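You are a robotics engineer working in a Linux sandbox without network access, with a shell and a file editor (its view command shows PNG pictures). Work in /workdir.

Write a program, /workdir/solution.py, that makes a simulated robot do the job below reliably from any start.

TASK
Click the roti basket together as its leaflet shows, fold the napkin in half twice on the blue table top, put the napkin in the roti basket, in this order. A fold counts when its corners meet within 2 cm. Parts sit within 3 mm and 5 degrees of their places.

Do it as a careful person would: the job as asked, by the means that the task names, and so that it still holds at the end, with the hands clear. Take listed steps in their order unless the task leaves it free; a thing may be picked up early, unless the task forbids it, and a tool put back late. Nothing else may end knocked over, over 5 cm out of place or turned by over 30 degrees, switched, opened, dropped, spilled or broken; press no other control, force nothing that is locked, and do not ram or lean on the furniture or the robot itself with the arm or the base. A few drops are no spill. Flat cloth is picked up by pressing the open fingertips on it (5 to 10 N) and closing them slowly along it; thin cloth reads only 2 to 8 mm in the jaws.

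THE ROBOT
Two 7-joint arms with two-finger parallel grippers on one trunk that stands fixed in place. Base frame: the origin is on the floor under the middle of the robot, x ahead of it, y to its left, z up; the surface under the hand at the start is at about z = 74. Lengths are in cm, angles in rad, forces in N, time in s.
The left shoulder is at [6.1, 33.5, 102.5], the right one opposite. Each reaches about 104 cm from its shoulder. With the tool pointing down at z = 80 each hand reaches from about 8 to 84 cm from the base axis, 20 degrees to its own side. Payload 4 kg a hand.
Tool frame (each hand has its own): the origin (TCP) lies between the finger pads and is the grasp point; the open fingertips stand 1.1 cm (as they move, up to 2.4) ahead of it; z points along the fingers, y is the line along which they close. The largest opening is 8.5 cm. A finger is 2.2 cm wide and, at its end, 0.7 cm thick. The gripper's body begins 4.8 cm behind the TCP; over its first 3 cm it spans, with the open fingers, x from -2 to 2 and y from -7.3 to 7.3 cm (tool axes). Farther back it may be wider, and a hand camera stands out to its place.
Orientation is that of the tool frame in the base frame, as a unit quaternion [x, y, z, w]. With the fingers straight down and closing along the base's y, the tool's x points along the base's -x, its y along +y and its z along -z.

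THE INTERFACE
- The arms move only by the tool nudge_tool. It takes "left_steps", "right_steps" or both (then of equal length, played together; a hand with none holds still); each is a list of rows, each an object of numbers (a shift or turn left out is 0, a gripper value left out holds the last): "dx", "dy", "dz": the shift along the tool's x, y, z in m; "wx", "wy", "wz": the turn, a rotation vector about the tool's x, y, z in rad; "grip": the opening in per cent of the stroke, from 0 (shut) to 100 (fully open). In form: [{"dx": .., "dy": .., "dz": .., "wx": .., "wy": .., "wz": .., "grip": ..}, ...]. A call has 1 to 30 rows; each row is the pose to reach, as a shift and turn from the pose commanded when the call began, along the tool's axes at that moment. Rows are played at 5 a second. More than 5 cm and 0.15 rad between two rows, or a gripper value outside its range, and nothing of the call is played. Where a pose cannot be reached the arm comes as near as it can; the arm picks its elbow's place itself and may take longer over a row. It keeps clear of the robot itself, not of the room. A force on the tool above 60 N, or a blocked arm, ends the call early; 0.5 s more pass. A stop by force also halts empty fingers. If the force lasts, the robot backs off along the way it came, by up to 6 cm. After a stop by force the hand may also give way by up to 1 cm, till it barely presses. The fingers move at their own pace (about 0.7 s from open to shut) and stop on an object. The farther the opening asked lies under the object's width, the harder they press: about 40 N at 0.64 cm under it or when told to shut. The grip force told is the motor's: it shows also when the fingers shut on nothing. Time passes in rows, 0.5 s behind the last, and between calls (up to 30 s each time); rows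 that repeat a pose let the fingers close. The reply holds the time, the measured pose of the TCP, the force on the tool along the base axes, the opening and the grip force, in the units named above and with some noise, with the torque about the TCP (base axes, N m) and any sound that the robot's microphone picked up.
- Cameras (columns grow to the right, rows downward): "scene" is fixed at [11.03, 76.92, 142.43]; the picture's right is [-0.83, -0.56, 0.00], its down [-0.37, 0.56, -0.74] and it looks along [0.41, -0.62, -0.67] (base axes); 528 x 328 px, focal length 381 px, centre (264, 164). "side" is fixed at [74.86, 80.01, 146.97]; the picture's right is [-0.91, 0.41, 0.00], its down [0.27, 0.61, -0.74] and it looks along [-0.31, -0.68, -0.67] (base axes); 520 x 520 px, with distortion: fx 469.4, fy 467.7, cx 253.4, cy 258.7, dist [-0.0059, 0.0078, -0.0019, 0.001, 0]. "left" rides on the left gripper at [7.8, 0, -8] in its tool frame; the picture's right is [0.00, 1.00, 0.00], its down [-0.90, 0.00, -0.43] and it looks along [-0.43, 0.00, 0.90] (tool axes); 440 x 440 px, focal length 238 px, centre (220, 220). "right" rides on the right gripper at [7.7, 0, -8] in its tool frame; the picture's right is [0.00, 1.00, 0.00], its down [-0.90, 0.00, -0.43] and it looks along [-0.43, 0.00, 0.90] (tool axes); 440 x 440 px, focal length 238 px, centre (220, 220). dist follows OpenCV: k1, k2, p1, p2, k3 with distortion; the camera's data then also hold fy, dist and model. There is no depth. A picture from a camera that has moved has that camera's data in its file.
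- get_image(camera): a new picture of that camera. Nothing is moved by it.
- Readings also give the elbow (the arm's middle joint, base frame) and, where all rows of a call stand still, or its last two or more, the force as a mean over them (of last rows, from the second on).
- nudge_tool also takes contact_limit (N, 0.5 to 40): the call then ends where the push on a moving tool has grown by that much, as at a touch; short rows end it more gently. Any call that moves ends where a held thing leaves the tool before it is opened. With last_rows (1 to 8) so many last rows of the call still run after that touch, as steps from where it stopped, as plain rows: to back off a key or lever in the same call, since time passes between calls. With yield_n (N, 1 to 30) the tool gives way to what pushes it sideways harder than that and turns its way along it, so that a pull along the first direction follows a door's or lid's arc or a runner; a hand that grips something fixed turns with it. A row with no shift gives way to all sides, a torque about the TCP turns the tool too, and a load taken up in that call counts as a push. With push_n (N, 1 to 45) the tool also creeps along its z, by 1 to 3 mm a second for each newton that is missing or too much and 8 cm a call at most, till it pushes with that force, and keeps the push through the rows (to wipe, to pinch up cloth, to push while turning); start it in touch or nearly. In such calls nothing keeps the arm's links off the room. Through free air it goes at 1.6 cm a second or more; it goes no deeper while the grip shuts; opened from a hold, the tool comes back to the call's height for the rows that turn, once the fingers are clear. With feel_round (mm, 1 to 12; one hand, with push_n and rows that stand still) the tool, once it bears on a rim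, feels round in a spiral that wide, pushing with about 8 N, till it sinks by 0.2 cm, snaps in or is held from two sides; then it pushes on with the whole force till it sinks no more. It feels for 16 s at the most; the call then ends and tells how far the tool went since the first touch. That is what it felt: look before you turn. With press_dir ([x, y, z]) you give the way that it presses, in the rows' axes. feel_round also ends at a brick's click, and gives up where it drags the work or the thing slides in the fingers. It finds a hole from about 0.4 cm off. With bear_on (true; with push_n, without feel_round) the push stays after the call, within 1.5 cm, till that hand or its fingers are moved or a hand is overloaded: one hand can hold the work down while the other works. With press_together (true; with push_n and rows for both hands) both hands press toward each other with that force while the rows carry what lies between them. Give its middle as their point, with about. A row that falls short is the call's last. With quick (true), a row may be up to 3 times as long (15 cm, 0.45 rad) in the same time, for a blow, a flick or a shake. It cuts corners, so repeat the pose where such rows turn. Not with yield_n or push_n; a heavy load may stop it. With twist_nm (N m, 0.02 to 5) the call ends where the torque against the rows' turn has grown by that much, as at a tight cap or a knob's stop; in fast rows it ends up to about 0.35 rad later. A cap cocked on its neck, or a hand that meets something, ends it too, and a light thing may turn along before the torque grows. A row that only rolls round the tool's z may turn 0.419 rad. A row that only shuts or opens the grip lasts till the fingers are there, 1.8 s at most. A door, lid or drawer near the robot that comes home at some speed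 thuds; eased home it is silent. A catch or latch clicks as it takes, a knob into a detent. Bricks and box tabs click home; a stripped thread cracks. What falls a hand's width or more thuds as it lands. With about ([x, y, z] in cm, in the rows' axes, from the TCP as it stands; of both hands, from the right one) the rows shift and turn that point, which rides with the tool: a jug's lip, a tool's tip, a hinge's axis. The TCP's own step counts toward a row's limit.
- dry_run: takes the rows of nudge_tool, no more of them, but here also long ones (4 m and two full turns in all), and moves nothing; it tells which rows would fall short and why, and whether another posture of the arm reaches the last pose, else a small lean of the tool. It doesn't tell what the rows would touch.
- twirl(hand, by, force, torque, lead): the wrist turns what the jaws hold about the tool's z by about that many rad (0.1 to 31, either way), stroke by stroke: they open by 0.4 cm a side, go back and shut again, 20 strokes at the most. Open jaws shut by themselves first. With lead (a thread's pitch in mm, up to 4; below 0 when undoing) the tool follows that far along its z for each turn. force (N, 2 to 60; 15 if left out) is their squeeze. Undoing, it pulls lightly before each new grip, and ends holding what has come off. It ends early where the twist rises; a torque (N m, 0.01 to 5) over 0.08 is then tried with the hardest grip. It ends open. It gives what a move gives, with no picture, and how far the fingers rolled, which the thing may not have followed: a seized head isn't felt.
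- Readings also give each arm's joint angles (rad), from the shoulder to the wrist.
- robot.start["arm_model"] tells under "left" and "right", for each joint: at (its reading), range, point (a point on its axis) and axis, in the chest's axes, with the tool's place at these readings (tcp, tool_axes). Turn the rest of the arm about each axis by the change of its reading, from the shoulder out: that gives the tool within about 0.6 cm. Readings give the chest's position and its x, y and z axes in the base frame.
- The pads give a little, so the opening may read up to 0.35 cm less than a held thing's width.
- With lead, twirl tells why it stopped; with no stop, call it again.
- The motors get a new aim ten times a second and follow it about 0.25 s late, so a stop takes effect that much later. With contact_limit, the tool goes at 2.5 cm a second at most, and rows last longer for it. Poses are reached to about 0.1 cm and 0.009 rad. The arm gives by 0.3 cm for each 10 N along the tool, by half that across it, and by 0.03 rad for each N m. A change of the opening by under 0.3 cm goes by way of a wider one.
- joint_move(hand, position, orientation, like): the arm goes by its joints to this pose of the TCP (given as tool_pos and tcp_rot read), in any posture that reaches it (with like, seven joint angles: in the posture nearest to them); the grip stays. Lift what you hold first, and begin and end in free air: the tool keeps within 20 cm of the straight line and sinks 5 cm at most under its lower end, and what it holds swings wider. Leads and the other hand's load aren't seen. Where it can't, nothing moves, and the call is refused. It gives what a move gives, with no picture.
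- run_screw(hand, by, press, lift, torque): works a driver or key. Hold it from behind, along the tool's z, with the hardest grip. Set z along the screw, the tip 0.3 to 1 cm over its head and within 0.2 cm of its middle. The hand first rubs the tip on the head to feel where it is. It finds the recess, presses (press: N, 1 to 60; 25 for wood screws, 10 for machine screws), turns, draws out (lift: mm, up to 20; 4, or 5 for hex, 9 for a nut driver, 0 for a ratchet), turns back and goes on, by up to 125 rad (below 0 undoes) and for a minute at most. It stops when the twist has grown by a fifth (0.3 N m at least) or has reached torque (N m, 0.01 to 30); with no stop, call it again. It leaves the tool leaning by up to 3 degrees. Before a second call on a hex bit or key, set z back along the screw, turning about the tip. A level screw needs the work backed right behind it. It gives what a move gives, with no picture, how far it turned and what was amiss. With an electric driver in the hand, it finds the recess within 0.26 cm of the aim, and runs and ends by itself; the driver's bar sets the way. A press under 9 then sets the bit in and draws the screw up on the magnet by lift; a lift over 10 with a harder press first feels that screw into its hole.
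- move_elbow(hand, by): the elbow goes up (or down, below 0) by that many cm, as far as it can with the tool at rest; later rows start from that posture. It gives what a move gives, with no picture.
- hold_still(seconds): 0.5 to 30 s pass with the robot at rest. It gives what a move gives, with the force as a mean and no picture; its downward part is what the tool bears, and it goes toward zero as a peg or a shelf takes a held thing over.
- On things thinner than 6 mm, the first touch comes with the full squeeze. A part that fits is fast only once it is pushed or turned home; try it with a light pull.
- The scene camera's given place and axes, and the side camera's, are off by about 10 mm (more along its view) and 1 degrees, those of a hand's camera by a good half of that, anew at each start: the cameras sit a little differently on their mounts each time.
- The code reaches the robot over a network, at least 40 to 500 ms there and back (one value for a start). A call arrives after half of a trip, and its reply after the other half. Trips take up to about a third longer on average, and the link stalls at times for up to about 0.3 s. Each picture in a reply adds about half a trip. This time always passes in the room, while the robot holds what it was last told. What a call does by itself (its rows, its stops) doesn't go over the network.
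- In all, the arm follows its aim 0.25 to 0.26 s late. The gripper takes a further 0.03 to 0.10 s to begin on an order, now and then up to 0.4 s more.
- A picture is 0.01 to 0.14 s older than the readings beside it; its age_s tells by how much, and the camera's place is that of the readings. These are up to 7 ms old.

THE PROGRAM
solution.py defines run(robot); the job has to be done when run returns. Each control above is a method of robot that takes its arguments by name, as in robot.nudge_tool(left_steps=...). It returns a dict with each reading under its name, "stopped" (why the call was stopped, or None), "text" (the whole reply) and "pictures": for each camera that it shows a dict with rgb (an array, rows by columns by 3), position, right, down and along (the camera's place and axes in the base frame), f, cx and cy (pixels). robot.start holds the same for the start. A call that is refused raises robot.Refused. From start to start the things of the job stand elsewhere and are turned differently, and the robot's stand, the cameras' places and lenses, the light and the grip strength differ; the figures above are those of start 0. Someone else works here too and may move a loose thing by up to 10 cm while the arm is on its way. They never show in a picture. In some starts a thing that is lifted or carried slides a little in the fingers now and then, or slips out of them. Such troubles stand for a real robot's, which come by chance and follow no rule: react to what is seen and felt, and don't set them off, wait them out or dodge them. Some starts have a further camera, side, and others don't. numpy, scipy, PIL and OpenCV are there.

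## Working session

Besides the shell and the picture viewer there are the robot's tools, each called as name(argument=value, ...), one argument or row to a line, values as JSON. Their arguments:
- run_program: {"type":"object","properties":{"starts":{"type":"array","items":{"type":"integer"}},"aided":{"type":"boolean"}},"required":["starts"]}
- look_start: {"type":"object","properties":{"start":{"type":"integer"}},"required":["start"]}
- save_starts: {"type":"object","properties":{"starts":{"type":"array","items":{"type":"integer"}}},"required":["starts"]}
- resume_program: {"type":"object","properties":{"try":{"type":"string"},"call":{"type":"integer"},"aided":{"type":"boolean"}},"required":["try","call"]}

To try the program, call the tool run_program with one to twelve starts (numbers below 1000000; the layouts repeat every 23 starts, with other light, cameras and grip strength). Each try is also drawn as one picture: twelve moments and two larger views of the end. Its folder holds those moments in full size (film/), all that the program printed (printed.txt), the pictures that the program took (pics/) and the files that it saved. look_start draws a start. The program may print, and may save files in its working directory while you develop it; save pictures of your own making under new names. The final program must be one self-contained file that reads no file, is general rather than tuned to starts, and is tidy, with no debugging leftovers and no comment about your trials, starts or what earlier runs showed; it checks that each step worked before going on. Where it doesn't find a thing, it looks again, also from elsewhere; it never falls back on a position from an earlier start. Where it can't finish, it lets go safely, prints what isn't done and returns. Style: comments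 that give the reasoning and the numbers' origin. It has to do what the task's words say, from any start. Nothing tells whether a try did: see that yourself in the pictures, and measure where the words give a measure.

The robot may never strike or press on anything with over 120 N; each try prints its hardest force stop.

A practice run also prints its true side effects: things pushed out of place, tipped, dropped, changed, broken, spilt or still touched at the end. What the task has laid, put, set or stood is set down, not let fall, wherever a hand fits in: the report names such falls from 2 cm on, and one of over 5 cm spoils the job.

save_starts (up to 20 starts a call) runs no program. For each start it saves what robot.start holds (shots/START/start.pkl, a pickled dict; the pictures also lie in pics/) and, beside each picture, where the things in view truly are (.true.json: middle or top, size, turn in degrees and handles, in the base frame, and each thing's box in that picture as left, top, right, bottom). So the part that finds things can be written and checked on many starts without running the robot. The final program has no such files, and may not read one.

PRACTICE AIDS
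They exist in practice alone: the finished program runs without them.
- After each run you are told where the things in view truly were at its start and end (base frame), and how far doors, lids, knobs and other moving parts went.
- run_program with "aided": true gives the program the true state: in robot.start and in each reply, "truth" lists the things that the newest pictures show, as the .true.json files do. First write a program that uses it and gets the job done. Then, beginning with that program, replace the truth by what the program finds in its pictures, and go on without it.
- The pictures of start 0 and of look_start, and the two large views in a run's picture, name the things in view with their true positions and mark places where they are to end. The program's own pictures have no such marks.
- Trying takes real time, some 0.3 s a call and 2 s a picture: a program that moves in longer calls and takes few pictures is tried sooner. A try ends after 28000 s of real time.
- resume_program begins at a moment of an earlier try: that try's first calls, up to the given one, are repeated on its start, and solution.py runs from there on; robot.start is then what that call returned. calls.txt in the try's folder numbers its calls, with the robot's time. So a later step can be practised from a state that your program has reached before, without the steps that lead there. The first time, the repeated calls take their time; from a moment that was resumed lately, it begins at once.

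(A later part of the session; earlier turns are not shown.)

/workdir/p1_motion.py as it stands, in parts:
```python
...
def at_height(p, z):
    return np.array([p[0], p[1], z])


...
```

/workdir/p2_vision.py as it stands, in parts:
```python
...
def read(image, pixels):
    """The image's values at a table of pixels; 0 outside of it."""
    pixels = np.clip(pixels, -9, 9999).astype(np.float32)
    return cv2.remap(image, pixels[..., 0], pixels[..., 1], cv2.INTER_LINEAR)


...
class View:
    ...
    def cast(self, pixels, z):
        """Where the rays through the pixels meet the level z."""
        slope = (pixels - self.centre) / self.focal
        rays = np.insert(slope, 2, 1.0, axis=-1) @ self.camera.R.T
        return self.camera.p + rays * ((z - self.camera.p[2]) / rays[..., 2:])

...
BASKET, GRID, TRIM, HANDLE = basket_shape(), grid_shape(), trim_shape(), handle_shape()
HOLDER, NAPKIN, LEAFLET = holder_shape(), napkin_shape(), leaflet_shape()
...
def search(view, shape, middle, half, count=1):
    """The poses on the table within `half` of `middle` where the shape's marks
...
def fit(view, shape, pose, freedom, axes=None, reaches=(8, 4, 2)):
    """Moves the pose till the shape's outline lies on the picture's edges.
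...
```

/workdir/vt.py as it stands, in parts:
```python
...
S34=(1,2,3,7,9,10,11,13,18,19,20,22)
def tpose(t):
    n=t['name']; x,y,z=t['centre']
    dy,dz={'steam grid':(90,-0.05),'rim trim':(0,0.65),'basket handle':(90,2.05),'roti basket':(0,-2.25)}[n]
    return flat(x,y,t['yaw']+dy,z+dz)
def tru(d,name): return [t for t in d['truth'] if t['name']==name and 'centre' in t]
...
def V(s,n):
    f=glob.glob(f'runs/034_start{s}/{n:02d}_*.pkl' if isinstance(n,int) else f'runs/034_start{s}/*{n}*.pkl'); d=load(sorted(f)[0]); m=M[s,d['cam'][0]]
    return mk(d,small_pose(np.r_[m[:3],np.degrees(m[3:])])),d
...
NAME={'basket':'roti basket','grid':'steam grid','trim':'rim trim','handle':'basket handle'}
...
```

```bash
cd /workdir; cat cbase.py; cat c17.py
```

```text
def pinch(a,S,W,F=7,n=None,above=0.7):
    n=n or int(round(W/0.37))
    g=W/STROKE*100
    T={h:p.shifted(above*UP) for h,p in S.items()}
    if W>5:
        tip=np.interp(g,[20,35,60,100],[2.42,2.35,2.06,1.08]); T={h:p.backed(tip-2.3) for h,p in T.items()}
    ok=a.move_both(T,step=2,grip=W); a.move_both(T)
    if not ok: say(a,'short False',*S)
    a.nudge(**{h+'_steps':[{}]*7 for h in S},push_n=F)
    rows=[{}]*2+[{'grip':min(100,x)} for x in np.linspace(g,0,n)]+[{'grip':0}]
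    a.nudge(**{h+'_steps':rows for h in S},push_n=F); say(a,'pinched',*S)
def lay(a,S,d,end,prof,tag='',step=1.1,spin=0,cam='side'):
    """prof: (travel, height, tilt) knots; end: where the middle of the tips ends; spin: turn about the vertical while hanging"""
    if len(S)==2:
        h0,h1=S; u=unit(S[h1].p-S[h0].p); S={h0:S[h0].shifted(0.1*u),h1:S[h1].shifted(-0.1*u)}
    mid=np.mean([p.point([0,0,TIP]) for p in S.values()],0); to=at_height(end,mid[2])
    def at(p,s,z,t,f=1,g=1):
        Rz=turn(UP,spin*g)
        return tips_at(mid+f*(to-mid+d*(s-prof[-1][0]))+Rz@(p.point([0,0,TIP])-mid)+z*UP,turn(np.cross(UP,d),t)@Rz@p.R)
    z0=prof[0][1]
    if spin: K=[(0,z0*f,0,0,0) for f in np.linspace(0.1,1,10)]+[(0,z0,0,f,f) for f in (1-np.cos(np.linspace(0,np.pi,21)[1:]))/2]
    else: K=[(0,z0*min(1,f*1.3),0,f,0) for f in np.linspace(0,1,int(np.linalg.norm(at(S[h0],*prof[0]).p-S[h0].p)/1.5)+2)[1:]]
    ok=a.play({h:[at(p,*k) for k in K] for h,p in S.items()})
    if not ok: print('note upfail',a.reply['text'][-90:].replace('\n',' '))
    if tag: nap(a,'hang'+tag,cam)
    K=[np.array(k0)+f*(np.array(k1)-k0) for k0,k1 in zip(prof,prof[1:]) for f in np.linspace(0,1,int(max(np.hypot(k1[0]-k0[0],k1[1]-k0[1])/step,abs(k1[2]-k0[2])/6))+2)[1:]]
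    ok=a.play({h:[at(p,*k) for k in K] for h,p in S.items()})
    if not ok: print('note dnfail',a.reply['text'][-90:].replace('\n',' '))
    if tag: nap(a,'laid'+tag,cam)
def release(a,S,d,far=3,op=2.1,rise=2.5):
    E={h:a.pose(h) for h in S}
    a.play({h:[E[h]]*3 for h in S},grip=op)
    a.play({h:[E[h].shifted(d*far*f+rise*f*UP) for f in np.linspace(0.1,1,6)]+[E[h].shifted(d*far+(rise+6*f)*UP) for f in np.linspace(0.3,1,3)] for h in S})
def fold1(a,W=4.4):
    a.unwind('left',Pose([48,24,92],down(60))); a.unwind('right',Pose([48,-12,92],down(-60)))
    A,B,C,D=nap(a)
    ml,mr=(A+D)/2,(B+C)/2; u=unit(at_height(ml-mr,0)); yaw=azimuth(u)
    S={'left':tips_at(ml-3*u,down(yaw)),'right':tips_at(mr+3*u,down(yaw+180))}
    a.move_both({h:S[h].shifted(5*UP) for h in S},grip=W)
    pinch(a,S,W,n=12)
    lay(a,S,heading(180),[41,8],[(0,17,0),(21,0.6,0)]); release(a,S,heading(180))
    return nap(a,'f1')
def sweep(a,E,out,b,o=0.6,F=8,L=7):
    """E: edge points per hand (left is the far one); out: outward direction"""
    yaw=azimuth(np.cross([0,np.sign(out[1]),0]*np.abs(out[1])+[out[0]*np.sign(out[1]),0,0] if 0 else out*np.sign(out[1]),UP)); W=b+o
    S={h:tips_at(at_height(E[h],74.2)+out*(o-b)/2,down(yaw+(0 if h=='left' else 180),-L)) for h in E}
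    a.move_both({h:S[h].shifted(5*UP) for h in S},grip=W)
    T={h:S[h].shifted(0.8*UP) for h in S}; a.move_both(T,step=2); a.move_both(T)
    a.nudge(**{h+'_steps':[{}]*7 for h in S},push_n=F)
    ws=list(np.linspace(W,0,int(W/0.34)+1))+[0]*4
    a.nudge(**{h+'_steps':[{'grip':100*w/STROKE,'dy':-(out@S[h].R[:,1])*(W-w2)/200} for w,w2 in zip([W]+ws[:-1],ws)] for h in S},push_n=F)
    say(a,'pinched',*S)
    return {h:tips_at(at_height(E[h],74.0)-out*b,S[h].R) for h in S}
def path(a,S,d,K,step=1.2,**kw):
    """K: knots (travel, height, tilt), the first is where it is"""
    at=lambda p,s,z,t=0:tips_at(p.point([0,0,TIP])+d*s+z*UP,turn(np.cross(UP,d),t)@p.R)
    K=[np.r_[k,0][:3] for k in K]
    K=[k0+f*(k1-k0) for k0,k1 in zip(K,K[1:]) for f in np.linspace(0,1,int(max(np.hypot(*(k1-k0)[:2])/step,abs(k1[2]-k0[2])/6))+2)[1:]]
    if not a.play({h:[at(p,*k) for k in K] for h,p in S.items()},**kw): print('note fail',a.reply['text'][-90:].replace('\n',' '))
def crease_pinch(a,E,out,b,o,lean,F=7,pin=1):
    W=b+o; u=np.cross(out,UP)
    S={h:tips_at(at_height(E[h],74.3)+out*(o-b)/2,down(azimuth(u)+(0 if h=='left' else 180),-lean[h])) for h in E}
    a.move_both({h:S[h].shifted(7*UP) for h in S},grip=W)
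    T={h:S[h].shifted(1.2*UP) for h in S}; a.move_both(T,step=2); a.move_both(T)
    a.nudge(**{h+'_steps':[{}]*8 for h in S},push_n=F)
    ws=list(np.linspace(W,0,int(W/0.34)+1))+[0]*4
    a.nudge(**{h+'_steps':[{'grip':100*w/STROKE,'dy':-pin*(out@S[h].R[:,1])*(W-w2)/200} for w,w2 in zip([W]+ws[:-1],ws)] for h in S},push_n=F)
    say(a,'pinched',*S)
    return {h:tips_at(at_height(E[h],74.0)-out*(b*pin+(1-pin)*(b-o)/2),S[h].R) for h in S}
def start_fold(a,O):
    a.unwind('left',Pose([48,24,92],down(60))); a.unwind('right',Pose([48,-12,92],down(-60)))
    A,B,C,D=nap(a)
    ml,mr=(A+D)/2,(B+C)/2; u=unit(at_height(ml-mr,0)); yaw=azimuth(u); d=np.cross(UP,u)
    S={'left':tips_at(ml-3*u,down(yaw)),'right':tips_at(mr+3*u,down(yaw+180))}
    a.move_both({h:S[h].shifted(5*UP) for h in S},grip=4.4)
    pinch(a,S,4.4,n=12)
    lay(a,S,d,O,[(0,17,0),(21,0.6,0)]); release(a,['left'],d)
    a.move('left',Pose([42,42,92],down(80))); nap(a,'f1')
    return u,d,S['right'].R,np.linalg.norm(ml-mr)/2-3
def scoop(a,h,e,inw,th,b,o=1.0,F=6,pin=1):
    """e: point on the nose; inw: direction into the cloth"""
    W=(b+o)/np.cos(np.radians(th)); Rr=down(wrap(azimuth(inw)-90,180),th,azimuth(inw)); c=Rr[:,1]*np.sign(Rr[:,1]@inw)
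    tip=lambda w:np.interp(w/STROKE*100,[20,35,60,100],[2.42,2.35,2.06,1.08])
    def at(w,adv,z): return Pose(at_height(e,74+z+0.7*np.sin(np.radians(th)))+inw*(adv-o)+c*w/2,Rr).backed(tip(w))
    a.move(h,at(W,0,7),grip=W); a.move(h,at(W,0,1.2),step=2)
    a.nudge(**{h+'_steps':[{}]*8},push_n=F)
    P0=at(W,0,0); ws=list(np.linspace(W,0,int(W/0.34)+1))+[0]*4; rows=[]
    for w,w2 in zip([W]+ws[:-1],ws):
        q=P0.local(at(w2,(W-w2)*np.cos(np.radians(th))*pin,0).p-(tip(W)-tip(w2))*Rr[:,2]*0)
        rows.append({'grip':100*w/STROKE,'dy':q[1]/100,'dz':q[2]/100})
    a.nudge(**{h+'_steps':rows},push_n=F); say(a,'pinched',h)
    return a.pose(h)
def twofold(a,O,end=180,ins=3,flatten=True,dr=0):
    h,g='right','left'; W=4.2
    a.unwind('left',Pose([48,24,92],down(60))); a.unwind('right',Pose([48,-12,92],down(-60)))
    A,B,C,D=nap(a)
    ml,mr=(A+D)/2,(B+C)/2; u=unit(at_height(ml-mr,0)); yaw=azimuth(u); d=np.cross(UP,u)
    S={'left':tips_at(ml-ins*u,down(yaw)),'right':tips_at(mr+ins*u,down(yaw+180))}
    a.move_both({h:S[h].shifted(5*UP) for h in S},grip=W)
    pinch(a,S,W,n=12); a.nudge(left_steps=[{}]*2,right_steps=[{}]*2)
    lay(a,S,d,O,[(0,17,0),(21,0.6,0)]); release(a,[g],d)
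    a.move(g,Pose([42,44,94],down(80))); c1=nap(a,'f1')
    R0=S[h].R; r=np.linalg.norm(ml-mr)/2-ins
    def at(t,z): return tips_at(O+turn(UP,t)@(-u)*(np.sqrt(r*r-max(0,z-1.6)**2)+dr*t/180)+z*UP,turn(UP,t)@R0)
    def go(*K,n=6): a.play({h:[at(*(np.array(k0)+f*(np.array(k1)-k0))) for k0,k1 in zip(K,K[1:]) for f in np.linspace(0,1,2+int(max(abs(k1[0]-k0[0])/n,abs(k1[1]-k0[1])/(n/4))))[1:]]})
    E=(end,1.6); go((0,0.7),(15,4),(45,6),(135,6),(end-15,4),E); c2=nap(a,'a0')
    M=at(*E).point([0,0,TIP]); R=at(*E).R
    T=lambda s,z,t=0,w=0:tips_at(at_height(M,74+z)+d*s+w*u,turn(np.cross(UP,-d),-t)@R)
    a.move(h,T(0,1.6),T(0,1.6),grip=1.5); a.move(h,T(0.5,3),T(1,6),step=0.8)
    if flatten:
        a.move(h,T(-1,5),grip=0); a.move(h,T(-0.5,2.5),T(1.3,1.0),step=0.6); a.nudge(right_steps=[{}]*8,push_n=3)
        P=a.pose(h); a.play({h:[P.shifted(d*f) for f in np.linspace(0.2,1.2,6)]},push_n=2)
        a.move(h,a.pose(h).shifted(6*UP),step=1.5)
    c4=nap(a,'pr'); print('RES',0,end,ins,dr,*c2.ravel(),*c4.ravel())
    a.move(h,Pose(O-d*2+22*UP,down(0))); shot(a,h,'over')
    return u,d,c4
def main(robot,k):
    a=Arms(robot); h='right'; O=np.array([39,8,74.]); phi=(0,15,30)[k%3]; back=(0,-30)[k//3%2]; H=(6.5,9)[k//6]
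    u,d,c4=twofold(a,O,end=179)
    K=np.array(tru(a,'napkin')[0]['corners']); nose=np.sort((K-O)@u)[:2].mean(); print('K',K.tolist(),nose)
    O=O+nose*u+d*((c4[0]-O)@d+12.6)
    e,inw,th,b=(O+1.0*d+0.3*u,unit(u-d),10,4.2)
    P=scoop(a,h,e,inw,th,b); op=a.opening(h)
    c5=nap(a,'pin3'); print('RES',1,0,op,k,*c4.ravel(),*c5.ravel())
    t0=P.point([0,0,TIP]); w0=azimuth(inw)
    G=lambda p,z,way,th=0:tips_at(at_height(p,74+z),down(way-90,th,way))
    Bk=flat(50.5,-26.1,-97); w1=83+phi; q=lambda s:Bk.p+heading(w1)*s; s1=-7.5-phi/30
    mid=(t0+q(17))/2
    a.move(h,G(t0-inw,2.5,w0,th),G(mid,H-2,(w0+2*w1)/3,th/2),G(q(17),H-0.5,w1),G(q(12),H,w1),step=1.2); c6=nap(a,'lift3'); print('RES',2,phi,H,k,*c5.ravel(),*c6.ravel())
    end=G(q(s1),2.6,w1,back)
    a.move(h,G(q(3),H,w1,back/2),G(q(s1+3.5),5,w1,back),end,step=1.1); c8=nap(a,'laid3')
    a.move(h,end,end,grip=2.5); a.move(h,end.backed(3),G(q(-2),15,83),step=1); c9=nap(a,'f3'); shot(a,h,'f3r')
    print('RES',3,phi,back,H,*c4.ravel(),*c9.ravel())
```

```bash
cd /workdir && cat vt.py; cat mocka.py; cat mock.py; cat tab.py; python tab.py; cat lg.py; cat mont.py
```

```text
import itertools,glob,pickle,sys,time,os
for f in('p1_motion.py','p2_vision.py'): exec(open(f).read())
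np.set_printoptions(precision=2,suppress=True,linewidth=200)
from mont import montage
ID=Pose(np.zeros(3),np.eye(3))
def load(f): return pickle.load(open(f,'rb'))
S34=(1,2,3,7,9,10,11,13,18,19,20,22)
def tpose(t):
    n=t['name']; x,y,z=t['centre']
    dy,dz={'steam grid':(90,-0.05),'rim trim':(0,0.65),'basket handle':(90,2.05),'roti basket':(0,-2.25)}[n]
    return flat(x,y,t['yaw']+dy,z+dz)
def tru(d,name): return [t for t in d['truth'] if t['name']==name and 'centre' in t]
M=load('v/mounts34.pkl')
def tool_of(d): h=d['cam']; return Pose(d['last'][h+'_tool_pos'],Rotation.from_quat(d['last'][h+'_tcp_rot']).as_matrix())
def mk(d,m):
    v=View(d['pic'],m,tool_of(d),d['last'][d['cam']+'_opening']); v.tool=tool_of(d); return v
def V(s,n):
    f=glob.glob(f'runs/034_start{s}/{n:02d}_*.pkl' if isinstance(n,int) else f'runs/034_start{s}/*{n}*.pkl'); d=load(sorted(f)[0]); m=M[s,d['cam'][0]]
    return mk(d,small_pose(np.r_[m[:3],np.degrees(m[3:])])),d
def nums(P): return np.r_[P.p,np.degrees(Rotation.from_matrix(P.R).as_rotvec())]
NAME={'basket':'roti basket','grid':'steam grid','trim':'rim trim','handle':'basket handle'}
def err(P,T):
    e=T.inverse()@P; return np.r_[e.p,wrap(e.yaw,180)]
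def overlay(v,z=2,crop=None):
    im=cv2.resize(v.rgb[...,::-1].astype(np.uint8),None,fx=z,fy=z,interpolation=cv2.INTER_CUBIC); px,out,off,w,g,_=v.last
    for p,o,f,ww,gg in zip(px,out,off,w,g):
        q=(p+(f+gg)*o+.5)*z-.5; cv2.circle(im,tuple(int(x) for x in np.round(q)),1,(0,200,0) if ww>.5 and abs(gg)<1 else (255,0,255) if ww>.5 else (0,255,255),-1)
    return im if crop is None else im[crop[1]*z:crop[3]*z,crop[0]*z:crop[2]*z]
"""assembly dry run against a fake robot"""
import pickle,sys,os,json,glob,io,contextlib,numpy as np
src=open('mock.py').read().split("r=R(int")[0]; exec(src)
for n in map(int,sys.argv[1:]):
    r=R(n); T=[t for f in glob.glob(f'shots/{n}/pics/*.true.json') for t in json.load(open(f))['things']]; r.start['truth']=T
    def shot(a,c,name=None): a.truth=T
    G['shot']=shot; G['say']=lambda *a:None; G['Job'].find=lambda s,k,near:near
    G['os']=type('o',(),{'getcwd':staticmethod(lambda:f'start{n}')})
    b=io.StringIO()
    with contextlib.redirect_stdout(b): G['main'](r,0)
    print('#####',n,r.n); print('\n'.join(l[:150] for l in b.getvalue().split('\n') if l.startswith(('==','station','basket plan'))))
    for k,v in r.worst.items():
        if v[0]>0.9: print('   STRAIN',k,*v)
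"""Plays solution.py against a fake robot that only moves, and reports the worst strain."""
import pickle,sys,os,numpy as np
from scipy.spatial.transform import Rotation as Rot
src=open('solution.py').read(); G={}; exec(src,G)
class R:
    def __init__(s,n):
        s.start=pickle.load(open(f'shots/{n}/start.pkl','rb')); s.r=dict(s.start); s.r.update(stopped=None,text=''); s.a=G['Arms'](s); s.n=0; s.worst={}
    def chk(s,h,P):
        st=s.a.strain(h,P)
        if st>s.worst.get((s.n,h),(0.75,))[0]: s.worst[s.n,h]=(round(st,2),P.p,np.array(s.a.posture(h,P)))
    def put(s,h,P): s.r[h+'_tool_pos']=P.p.tolist(); s.r[h+'_tcp_rot']=Rot.from_matrix(P.R).as_quat().tolist(); q=list(s.r[h+'_joint angles']); q[6]=np.radians(s.a.posture(h,P)[2])*s.a.roll_sign[h]; s.r[h+'_joint angles']=q
    def nudge_tool(s,**k):
        s.n+=1; s.a.reply=s.r
        for h in('left','right'):
            if h+'_steps' in k:
                P0=s.a.pose(h); assert len(k[h+'_steps'])<=30,'rows'; Q=P0
                for row in k[h+'_steps']:
                    P=P0@G['Pose']([100*row.get(x,0) for x in('dx','dy','dz')],Rot.from_rotvec([row.get(x,0) for x in('wx','wy','wz')]).as_matrix()); s.chk(h,P)
                    assert np.linalg.norm(P.p-Q.p)<5 and Rot.from_matrix(Q.R.T@P.R).magnitude()<0.15,'step'; Q=P
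                s.put(h,P)
        return dict(s.r)
    def joint_move(s,hand,position,orientation,like):
        s.n+=1; P=G['Pose'](position,Rot.from_quat(orientation).as_matrix()); s.chk(hand,P); s.put(hand,P); return dict(s.r)
r=R(int(sys.argv[1])); st=eval(sys.argv[3])
def nap(a,name=None,cam=None):
    c=np.array(st.get(name,st[None]),float); a.truth=[dict(name='napkin',centre=0,corners=st.get('K'))]; return c
G['nap']=nap; G['say']=lambda *a:None; G['shot']=lambda *a:None
G['main'](r,int(sys.argv[2]))
for k,v in r.worst.items(): print(k,*v)
import json,pickle,glob
for s in range(23):
    d=pickle.load(open(f'shots/{s}/start.pkl','rb'))
    T={}
    for f in glob.glob(f'shots/{s}/pics/*.true.json'):
        for t in json.load(open(f))['things']:
            T[(t['name'],tuple(t.get('centre',t.get('top'))))]=t
    print('==',s,list(d['pictures']),d['left_tool_pos'],d['right_tool_pos'], d['chest position'])
    o=[]
    for k in sorted(T):
        t=T[k]
        if t['name']=='napkin': o.append(f"nap {t['corners']}")
        elif t['name']=='roti basket' and 'top' in t: continue
        else: o.append(f"{t['name'].split()[-1]} {k[1][0]},{k[1][1]} y{t['yaw']:.0f}"+(f" z{k[1][2]} sz{t['size']}" if s<3 or t['name'].startswith('blue') else ''))
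    print('  ',' | '.join(o))
== 0 ['scene', 'right', 'left', 'side'] [53.79, 7.67, 103.68] [53.16, -33.28, 98.73] [0.0, 0.0, 102.49]
   handle 68.0,26.8 y-90 z77.2 sz[1.4, 7.8, 5.5] | handle 68.0,33.8 y-90 z77.2 sz[1.4, 7.8, 5.5] | top 70.0,-6.7 y-90 z74.0 sz[121.5, 68.0] | nap [[41.2, 12.2, 74.1], [42.6, -18.0, 74.1], [73.0, -17.3, 74.2], [71.6, 13.0, 74.1]] | trim 43.7,-29.8 y-89 z74.6 sz[17.0, 1.2, 1.3] | trim 74.8,-32.1 y-77 z74.6 sz[17.0, 1.2, 1.3] | basket 57.6,-37.9 y-93 z76.2 sz[23.4, 20.8, 4.5] | leaflet 86.2,4.4 y-90 z87.3 sz[42.0, 19.3, 26.5] | grid 48.7,42.1 y159 z74.8 sz[9.5, 19.5, 1.7] | grid 49.2,22.5 y91 z74.8 sz[9.5, 19.5, 1.7]
== 1 ['scene', 'right', 'left', 'side'] [37.58, -2.3, 99.38] [41.65, -49.5, 109.11] [-0.0, 0.01, 102.47]
   handle 68.0,16.8 y-90 z77.2 sz[1.4, 7.8, 5.5] | handle 68.0,23.8 y-90 z77.2 sz[1.4, 7.8, 5.5] | top 70.0,-16.7 y-90 z74.0 sz[121.5, 68.0] | nap [[47.5, 1.4, 74.1], [49.2, -28.7, 74.1], [78.6, -27.5, 75.8], [77.8, 2.4, 74.2]] | trim 38.9,-45.9 y-111 z74.6 sz[17.0, 1.2, 1.3] | trim 77.6,-49.4 y145 z74.6 sz[17.0, 1.2, 1.3] | basket 55.7,-45.5 y-86 z76.2 sz[23.4, 20.8, 4.5] | grid 48.8,29.5 y-136 z74.8 sz[9.5, 19.5, 1.7] | grid 56.5,8.5 y-94 z74.8 sz[9.5, 19.5, 1.7]
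== 2 ['scene', 'right', 'left', 'side'] [44.72, 10.65, 106.06] [44.91, -30.63, 106.63] [-0.0, 0.0, 102.46]
   handle 68.0,26.8 y-90 z77.2 sz[1.4, 7.8, 5.5] | handle 68.0,33.8 y-90 z77.2 sz[1.4, 7.8, 5.5] | top 70.0,-6.7 y-90 z74.0 sz[121.5, 68.0] | nap [[39.9, 16.9, 74.9], [41.4, -13.2, 74.1], [71.7, -12.3, 74.2], [70.2, 17.9, 74.1]] | trim 40.6,-25.5 y-97 z74.6 sz[17.0, 1.2, 1.3] | trim 85.8,-35.1 y-177 z74.6 sz[17.0, 1.2, 1.3] | basket 55.9,-33.5 y85 z76.2 sz[23.4, 20.8, 4.5] | grid 48.7,18.9 y-91 z74.8 sz[9.5, 19.5, 1.7] | grid 49.5,39.0 y68 z74.8 sz[9.5, 19.5, 1.7]
== 3 ['scene', 'right', 'left', 'side'] [43.05, 16.14, 107.01] [49.89, -21.57, 103.32] [0.0, 0.01, 102.47]
   handle 73.0,36.8 y-90 | handle 73.0,43.8 y-90 | top 75.0,3.3 y-90 z74.0 sz[121.5, 68.0] | nap [[46.2, 22.2, 74.1], [47.6, -8.0, 74.1], [78.0, -7.3, 74.2], [76.6, 23.0, 74.1]] | trim 45.1,-14.4 y-97 | trim 82.1,-18.1 y-76 | basket 63.3,-31.2 y-106 | grid 50.6,54.0 y153 | grid 55.1,31.2 y95
== 4 ['scene', 'right', 'left', 'side'] [54.34, 1.06, 108.45] [47.9, -49.34, 107.54] [0.01, -0.0, 102.47]
   handle 63.0,21.8 y-90 | handle 63.0,28.7 y-90 | top 65.0,-11.7 y-90 z74.0 sz[121.5, 68.0] | nap [[36.3, 7.2, 74.1], [37.6, -23.1, 74.1], [68.0, -22.3, 74.2], [66.6, 7.9, 74.1]] | trim 36.3,-37.0 y87 | trim 66.6,-32.6 y-75 | basket 50.1,-39.2 y-90 | leaflet 86.1,-7.0 y-94 | grid 45.3,33.1 y93 | grid 46.2,17.3 y-70
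== 5 ['scene', 'right', 'left', 'side'] [50.0, 21.33, 100.75] [48.93, -23.67, 99.66] [0.02, -0.0, 102.48]
   handle 63.0,36.8 y-90 | handle 63.0,43.8 y-90 | top 65.0,3.3 y-90 z74.0 sz[121.5, 68.0] | nap [[36.2, 22.2, 74.1], [37.6, -8.0, 74.1], [68.0, -7.3, 74.2], [66.6, 23.0, 74.1]] | trim 33.7,-25.5 y-94 | trim 73.1,-18.4 y63 | basket 50.5,-26.1 y-97 | leaflet 83.1,13.9 y-92 | grid 44.1,32.6 y-93 | grid 46.0,51.4 y115
== 6 ['scene', 'right', 'left', 'side'] [43.21, 15.67, 107.84] [50.86, -19.14, 99.83] [0.01, 0.01, 102.47]
   handle 73.0,36.8 y-90 | handle 73.0,43.7 y-90 | top 75.0,3.3 y-90 z74.0 sz[121.5, 68.0] | nap [[50.6, 20.5, 74.1], [51.7, -9.7, 74.1], [82.0, -9.3, 74.2], [81.0, 20.9, 74.1]] | trim 47.2,-29.8 y-109 | trim 78.6,-22.8 y103 | basket 63.1,-21.2 y-89 | grid 52.8,29.9 y-79 | grid 57.0,48.5 y-105
== 7 ['scene', 'right', 'left', 'side'] [44.79, 10.31, 105.59] [54.54, -30.98, 99.33] [-0.0, 0.01, 102.5]
   handle 68.0,26.8 y-90 | handle 68.0,33.8 y-90 | top 70.0,-6.7 y-90 z74.0 sz[121.5, 68.0] | nap [[38.1, -19.5, 74.1], [68.4, -21.2, 74.2], [69.5, 9.0, 74.1], [39.2, 10.7, 74.1]] | trim 39.8,-30.0 y-91 | trim 87.3,-27.1 y-20 | basket 56.0,-37.8 y-85 | grid 48.1,22.2 y-60 | grid 48.1,43.8 y41
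== 8 ['scene', 'right', 'left', 'side'] [54.08, 5.32, 107.66] [47.58, -40.81, 106.95] [0.0, -0.01, 102.5]
   handle 68.0,26.8 y-90 | handle 68.0,33.7 y-90 | top 70.0,-6.7 y-90 z74.0 sz[121.5, 68.0] | nap [[39.5, 8.2, 74.1], [41.7, -22.0, 74.1], [72.0, -20.4, 74.2], [69.8, 9.8, 74.1]] | trim 39.8,-34.9 y95 | trim 81.1,-35.7 y75 | basket 55.3,-37.9 y-90 | leaflet 87.4,-4.2 y-87 | grid 46.5,36.4 y-9 | grid 51.8,19.1 y-90
== 9 ['scene', 'right', 'left', 'side'] [47.03, 56.67, 104.41] [46.35, -28.39, 108.01] [-0.02, -0.0, 102.49]
   handle 73.0,21.8 y-90 | handle 73.0,28.8 y-90 | top 75.0,-11.7 y-90 z74.0 sz[121.5, 68.0] | nap [[46.3, 7.2, 74.1], [47.6, -23.0, 74.1], [78.0, -22.3, 74.2], [76.6, 8.0, 74.1]] | trim 45.9,-37.3 y-79 | trim 81.3,-12.4 y81 | basket 65.6,-40.2 y-69 | grid 55.5,14.2 y-90 | grid 56.9,32.6 y-33
== 10 ['scene', 'right', 'left', 'side'] [45.81, 4.16, 99.6] [42.92, -38.67, 108.99] [0.0, -0.0, 102.47]
   handle 58.0,26.8 y-90 | handle 58.0,33.8 y-90 | top 60.0,-6.7 y-90 z74.0 sz[121.5, 68.0] | nap [[31.2, 12.2, 74.1], [32.6, -18.0, 74.1], [63.0, -17.3, 74.2], [61.6, 13.0, 74.1]] | trim 29.6,-37.1 y109 | trim 64.4,-38.9 y78 | basket 48.5,-32.1 y89 | leaflet 76.1,-2.8 y-90 | grid 37.8,23.8 y72 | grid 41.8,43.4 y-140
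== 11 ['scene', 'right', 'left', 'side'] [54.3, -1.47, 106.58] [50.28, -47.77, 106.9] [-0.0, 0.0, 102.51]
   handle 68.0,16.8 y-90 | handle 68.0,23.8 y-90 | top 70.0,-16.7 y-90 z74.0 sz[121.5, 68.0] | nap [[40.1, 3.9, 74.1], [42.9, -26.2, 74.1], [73.1, -24.0, 74.2], [70.4, 6.2, 74.1]] | trim 40.4,-42.8 y113 | trim 77.5,-39.5 y-149 | basket 56.5,-42.2 y-90 | leaflet 89.7,-9.7 y-95 | grid 47.5,33.9 y103 | grid 50.4,16.7 y-67
== 12 ['scene', 'right', 'left', 'side'] [53.73, 7.98, 99.82] [48.51, -36.52, 101.43] [-0.01, -0.01, 102.48]
   handle 63.0,21.8 y-90 | handle 63.0,28.8 y-90 | top 65.0,-11.7 y-90 z74.0 sz[121.5, 68.0] | nap [[36.3, 7.2, 74.1], [37.6, -23.0, 74.1], [68.0, -22.3, 74.2], [66.6, 8.0, 74.1]] | trim 32.2,-18.4 y-92 | trim 73.0,-46.6 y46 | basket 46.4,-38.0 y-88 | leaflet 83.7,-14.1 y-101 | grid 44.6,21.8 y-89 | grid 47.0,40.4 y30
== 13 ['scene', 'right', 'left', 'side'] [37.54, 2.54, 102.81] [50.93, -37.1, 106.0] [-0.0, 0.01, 102.48]
   handle 73.0,16.8 y-90 | handle 73.0,23.8 y-90 | top 75.0,-16.7 y-90 z74.0 sz[121.5, 68.0] | nap [[46.3, 2.2, 74.1], [47.6, -28.0, 74.1], [78.0, -27.3, 74.2], [76.6, 3.0, 74.1]] | trim 44.2,-43.7 y-81 | trim 85.9,-35.1 y-85 | basket 61.6,-43.2 y-90 | grid 53.5,12.7 y65 | grid 59.5,35.1 y-88
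== 14 ['scene', 'right', 'left', 'side'] [37.37, 4.39, 102.2] [44.05, -31.82, 107.35] [-0.01, 0.0, 102.48]
   handle 68.0,26.8 y-90 | handle 68.0,33.8 y-90 | top 70.0,-6.7 y-90 z74.0 sz[121.5, 68.0] | nap [[41.2, 12.2, 74.1], [42.6, -18.0, 74.1], [73.0, -17.3, 74.2], [71.6, 13.0, 74.1]] | trim 40.0,-38.3 y99 | trim 76.6,-38.0 y167 | basket 54.9,-37.8 y-91 | grid 44.6,41.9 y164 | grid 49.6,18.0 y-91
== 15 ['scene', 'right', 'left', 'side'] [37.49, 3.04, 105.59] [55.52, -50.8, 98.82] [-0.02, -0.01, 102.49]
   handle 63.0,26.8 y-90 | handle 63.0,33.8 y-90 | top 65.0,-6.7 y-90 z74.0 sz[121.5, 68.0] | nap [[36.4, 14.0, 74.1], [37.8, -16.2, 74.1], [68.2, -15.4, 74.2], [66.8, 14.8, 74.1]] | trim 34.3,-39.1 y-83 | trim 68.8,-33.6 y103 | basket 49.7,-37.9 y80 | grid 42.2,23.5 y-92 | grid 53.6,42.8 y76
== 16 ['scene', 'right', 'left', 'side'] [37.55, 2.4, 102.28] [51.2, -41.52, 106.23] [-0.0, -0.02, 102.47]
   handle 68.0,26.8 y-90 | handle 68.0,33.8 y-90 | top 70.0,-6.7 y-90 z74.0 sz[121.5, 68.0] | nap [[37.5, -15.9, 74.1], [67.6, -19.1, 74.2], [70.2, 11.0, 74.1], [40.0, 14.2, 74.1]] | trim 42.8,-43.3 y87 | trim 85.1,-36.2 y-23 | basket 56.0,-35.2 y-90 | grid 49.5,22.1 y-84 | grid 51.3,41.0 y-135
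== 17 ['scene', 'right', 'left', 'side'] [54.3, 2.04, 107.9] [43.24, -40.43, 101.65] [-0.0, 0.02, 102.48]
   handle 73.0,21.8 y-90 | handle 73.0,28.8 y-90 | top 75.0,-11.7 y-90 z74.0 sz[121.5, 68.0] | nap [[46.3, 7.2, 74.1], [47.6, -23.0, 74.1], [78.0, -22.3, 74.2], [76.6, 8.0, 74.1]] | trim 47.6,-39.9 y-76 | trim 85.8,-35.4 y163 | basket 62.8,-40.4 y-89 | grid 52.7,16.9 y87 | grid 52.9,37.1 y21
== 18 ['scene', 'right', 'left', 'side'] [54.35, 1.03, 108.04] [47.2, -49.8, 106.19] [0.01, 0.01, 102.48]
   handle 58.0,21.8 y-90 | handle 58.0,28.7 y-90 | top 60.0,-11.7 y-90 z74.0 sz[121.5, 68.0] | nap [[31.3, 7.2, 74.1], [32.6, -23.1, 74.1], [63.0, -22.3, 74.2], [61.6, 7.9, 74.1]] | trim 31.9,-39.0 y79 | trim 69.2,-44.2 y-96 | basket 49.6,-45.3 y-8 | leaflet 80.6,-5.7 y-87 | grid 38.7,33.2 y-67 | grid 56.3,13.6 y91
== 19 ['scene', 'right', 'left', 'side'] [45.68, 5.34, 99.52] [49.9, -38.0, 102.01] [-0.02, 0.01, 102.47]
   handle 68.0,21.8 y-90 | handle 68.0,28.7 y-90 | top 70.0,-11.7 y-90 z74.0 sz[121.5, 68.0] | nap [[41.3, 7.2, 74.1], [42.6, -23.1, 74.1], [73.0, -22.3, 74.2], [71.6, 7.9, 74.1]] | trim 42.7,-36.6 y-90 | trim 58.7,-25.5 y-7 | basket 57.4,-40.6 y-91 | leaflet 85.8,-3.3 y-96 | grid 47.0,16.4 y-97 | grid 53.0,35.0 y16
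== 20 ['scene', 'right', 'left', 'side'] [45.52, 6.68, 105.31] [50.99, -33.45, 99.66] [0.0, 0.01, 102.48]
   handle 58.0,31.8 y-90 | handle 58.0,38.8 y-90 | top 60.0,-1.7 y-90 z74.0 sz[121.5, 68.0] | nap [[31.2, 17.2, 74.1], [32.6, -13.0, 74.1], [63.0, -12.3, 74.2], [61.6, 18.0, 74.1]] | trim 34.5,-16.3 y13 | trim 71.0,-29.8 y99 | basket 46.3,-36.4 y-83 | leaflet 81.3,2.7 y-86 | grid 37.8,41.6 y-80 | grid 38.9,26.3 y-77
== 21 ['scene', 'right', 'left', 'side'] [54.31, -2.29, 107.65] [51.25, -53.88, 99.32] [0.01, 0.01, 102.48]
   handle 58.0,21.8 y-90 | handle 58.0,28.7 y-90 | top 60.0,-11.7 y-90 z74.0 sz[121.5, 68.0] | nap [[31.3, 7.2, 74.1], [32.6, -23.1, 74.1], [63.0, -22.3, 74.2], [61.6, 7.9, 74.1]] | trim 47.2,-26.7 y14 | trim 70.2,-35.1 y82 | basket 48.2,-51.9 y-73 | leaflet 77.5,-2.1 y-84 | grid 40.3,17.0 y-109 | grid 42.9,38.0 y-151
== 22 ['scene', 'right', 'left', 'side'] [53.94, 6.58, 106.79] [49.2, -38.86, 104.16] [-0.01, 0.02, 102.48]
   handle 68.0,26.8 y-90 | handle 68.0,33.7 y-90 | top 70.0,-6.7 y-90 z74.0 sz[121.5, 68.0] | nap [[41.3, 12.2, 74.1], [42.6, -18.1, 74.1], [73.0, -17.3, 74.2], [71.6, 12.9, 74.1]] | trim 40.9,-34.6 y-104 | trim 83.6,-35.8 y53 | basket 57.1,-36.4 y-94 | leaflet 91.2,-1.8 y-87 | grid 48.4,40.1 y75 | grid 51.9,24.3 y79
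import sys,re
for s in sys.argv[2:]:
    print('####',s)
    for l in open(f'runs/{sys.argv[1]}_start{s}/log.txt'):
        if l.startswith('cal'): continue
        l=re.sub(r" q \[[^\]]*\]","",l.rstrip()); l=re.sub(r"(\d\.\d\d)\d+",r"\1",l).replace("stopped in row","S").replace(" []","").replace("the force on the tool changed","")
        l=re.sub(r"'(name|size|foot_top_z|corners|top_z)': (\[\[.*?\]\]|\[.*?\]|'.*?'|[\d.]+),? ?","",l)
        print(l[:190])
import sys, cv2, numpy as np
def montage(files, out, cols, scale=1.0):
    ims=[cv2.imread(f) if isinstance(f,str) else f for f in files]
    ims=[i for i in ims if i is not None]
    if scale!=1: ims=[cv2.resize(i,None,fx=scale,fy=scale,interpolation=cv2.INTER_CUBIC) for i in ims]
    h=max(i.shape[0] for i in ims); w=max(i.shape[1] for i in ims)
    rows=(len(ims)+cols-1)//cols
    M=np.zeros((rows*h,cols*w,3),np.uint8)
    for k,i in enumerate(ims):
        M[k//cols*h:k//cols*h+i.shape[0],k%cols*w:k%cols*w+i.shape[1]]=i
    cv2.imwrite(out,M)
if __name__=='__main__':
    montage(sys.argv[4:],sys.argv[1],int(sys.argv[2]),float(sys.argv[3]))
```

View /workdir/start0/pics/000_scene.png

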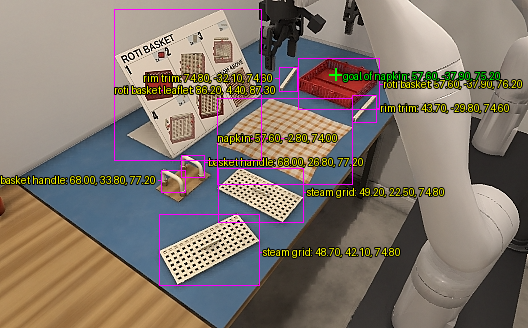

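View /workdir/start0/pics/000_side.png

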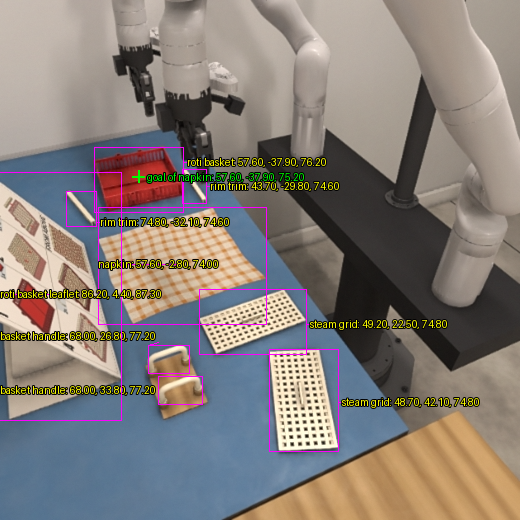

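```bash
cd /workdir && cat > t5.py <<'E'
exec(open('vt.py').read())
for s in S34:
    out=[]
    for n in(1,2):
        v,d=V(s,n); mid=at_height(v.cast(v.centre-[0,60],74),74)
        for sh in(BASKET,GRID,TRIM):
            if (sh is GRID)!=(n==1): continue
            T=[tpose(t) for t in tru(d,NAME[sh.name])]
            for sc,p in search(v,sh,mid,36,3 if sh is not BASKET else 2):
                q,sup=fit(v,sh,p,np.array([1,1,.02,.05,.05,5]))
                e=min([np.linalg.norm((q.p-t.p)[:2]) for t in T]+[99])
                out.append(f"{sh.name[0]}{'+' if e<1.5 else '-'}{sc:.2f}/{sup:.2f}")
        if n==1: out+=[f"h {sc:.2f}" for sc,p in search(v,HOLDER,mid,36,2)]
        out+=[f"n {sc:.2f}" for sc,p in search(v,NAPKIN,mid,36,1)]
    print(s,' '.join(out))
E
time python t5.py
```

```text
1 g+0.94/0.73 g+0.94/0.84 g-0.35/0.29 h 0.99 h 0.51 n 0.72 b+1.14/0.63 b-0.51/0.18 t+0.95/0.84 t+0.95/0.99 t-0.66/0.54 n 0.87
2 g+0.93/0.55 g+0.77/0.46 g-0.33/0.22 h 0.98 h 0.52 n 0.90 b+0.78/0.66 b-0.50/0.05 t+0.99/1.00 t-0.75/0.30 t-0.64/0.24 n 0.84
3 g+0.96/0.78 g+0.96/0.76 g-0.34/0.27 h 0.92 h 0.46 n 1.01 b+0.78/0.73 b-0.50/0.04 t+0.99/0.99 t+0.97/1.00 t-0.61/0.62 n 0.75
7 g+0.93/0.30 g+0.93/0.30 g-0.31/0.12 h 0.96 h 0.51 n 0.82 b+0.97/0.70 b-0.51/0.03 t+0.98/1.00 t-0.68/0.55 t-0.65/0.17 n 1.00
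9 g+0.93/0.32 g+0.92/0.30 g-0.32/0.11 h 0.99 h 0.51 n 0.72 b+1.18/0.63 b-0.52/0.23 t+1.00/1.00 t+0.99/0.85 t-0.65/0.91 n 1.00
10 g+0.94/0.30 g+0.90/0.29 g-0.33/0.12 h 0.99 h 0.51 n 0.76 b+0.64/0.78 b-0.49/0.02 t+1.00/0.96 t+0.95/0.79 t-0.63/0.68 n 0.98
11 g+0.94/0.33 g+0.93/0.41 g-0.40/0.13 h 0.95 h 0.51 n 0.71 b+1.04/0.65 b-0.51/0.04 t+0.99/1.00 t+0.99/0.90 t-0.63/0.63 n 0.99
13 g+0.94/0.30 g+0.89/0.29 g-0.33/0.11 h 0.93 h 0.51 n 0.71 b+0.96/0.62 b-0.52/0.26 t+0.99/1.00 t+0.95/1.00 t-0.63/0.63 n 0.99
18 g+0.85/0.29 g+0.80/0.25 g-0.32/0.09 h 0.84 h 0.52 n 0.67 b+0.83/0.79 b-0.51/0.01 t+0.98/1.00 t-0.91/0.57 t-0.61/0.66 n 0.94
19 g+0.89/0.29 g+0.88/0.29 g-0.29/0.11 h 0.96 h 0.51 n 0.66 b+0.85/0.65 b-0.51/0.04 t+0.96/1.00 t+0.93/1.00 t-0.66/0.36 n 0.96
20 g+0.96/0.68 g+0.95/0.63 g-0.50/0.24 h 0.95 h 0.52 n 0.95 b+0.70/0.69 b-0.50/0.12 t+0.99/0.83 t+0.96/0.91 t-0.62/0.44 n 0.78
22 g+0.94/0.32 g+0.93/0.33 g-0.34/0.12 h 0.96 h 0.51 n 0.83 b+0.80/0.58 b-0.51/0.04 t+0.99/1.00 t+0.89/0.98 t-0.64/0.66 n 0.98
real	0m56.798s
user	0m55.446s
sys	0m1.128s
```

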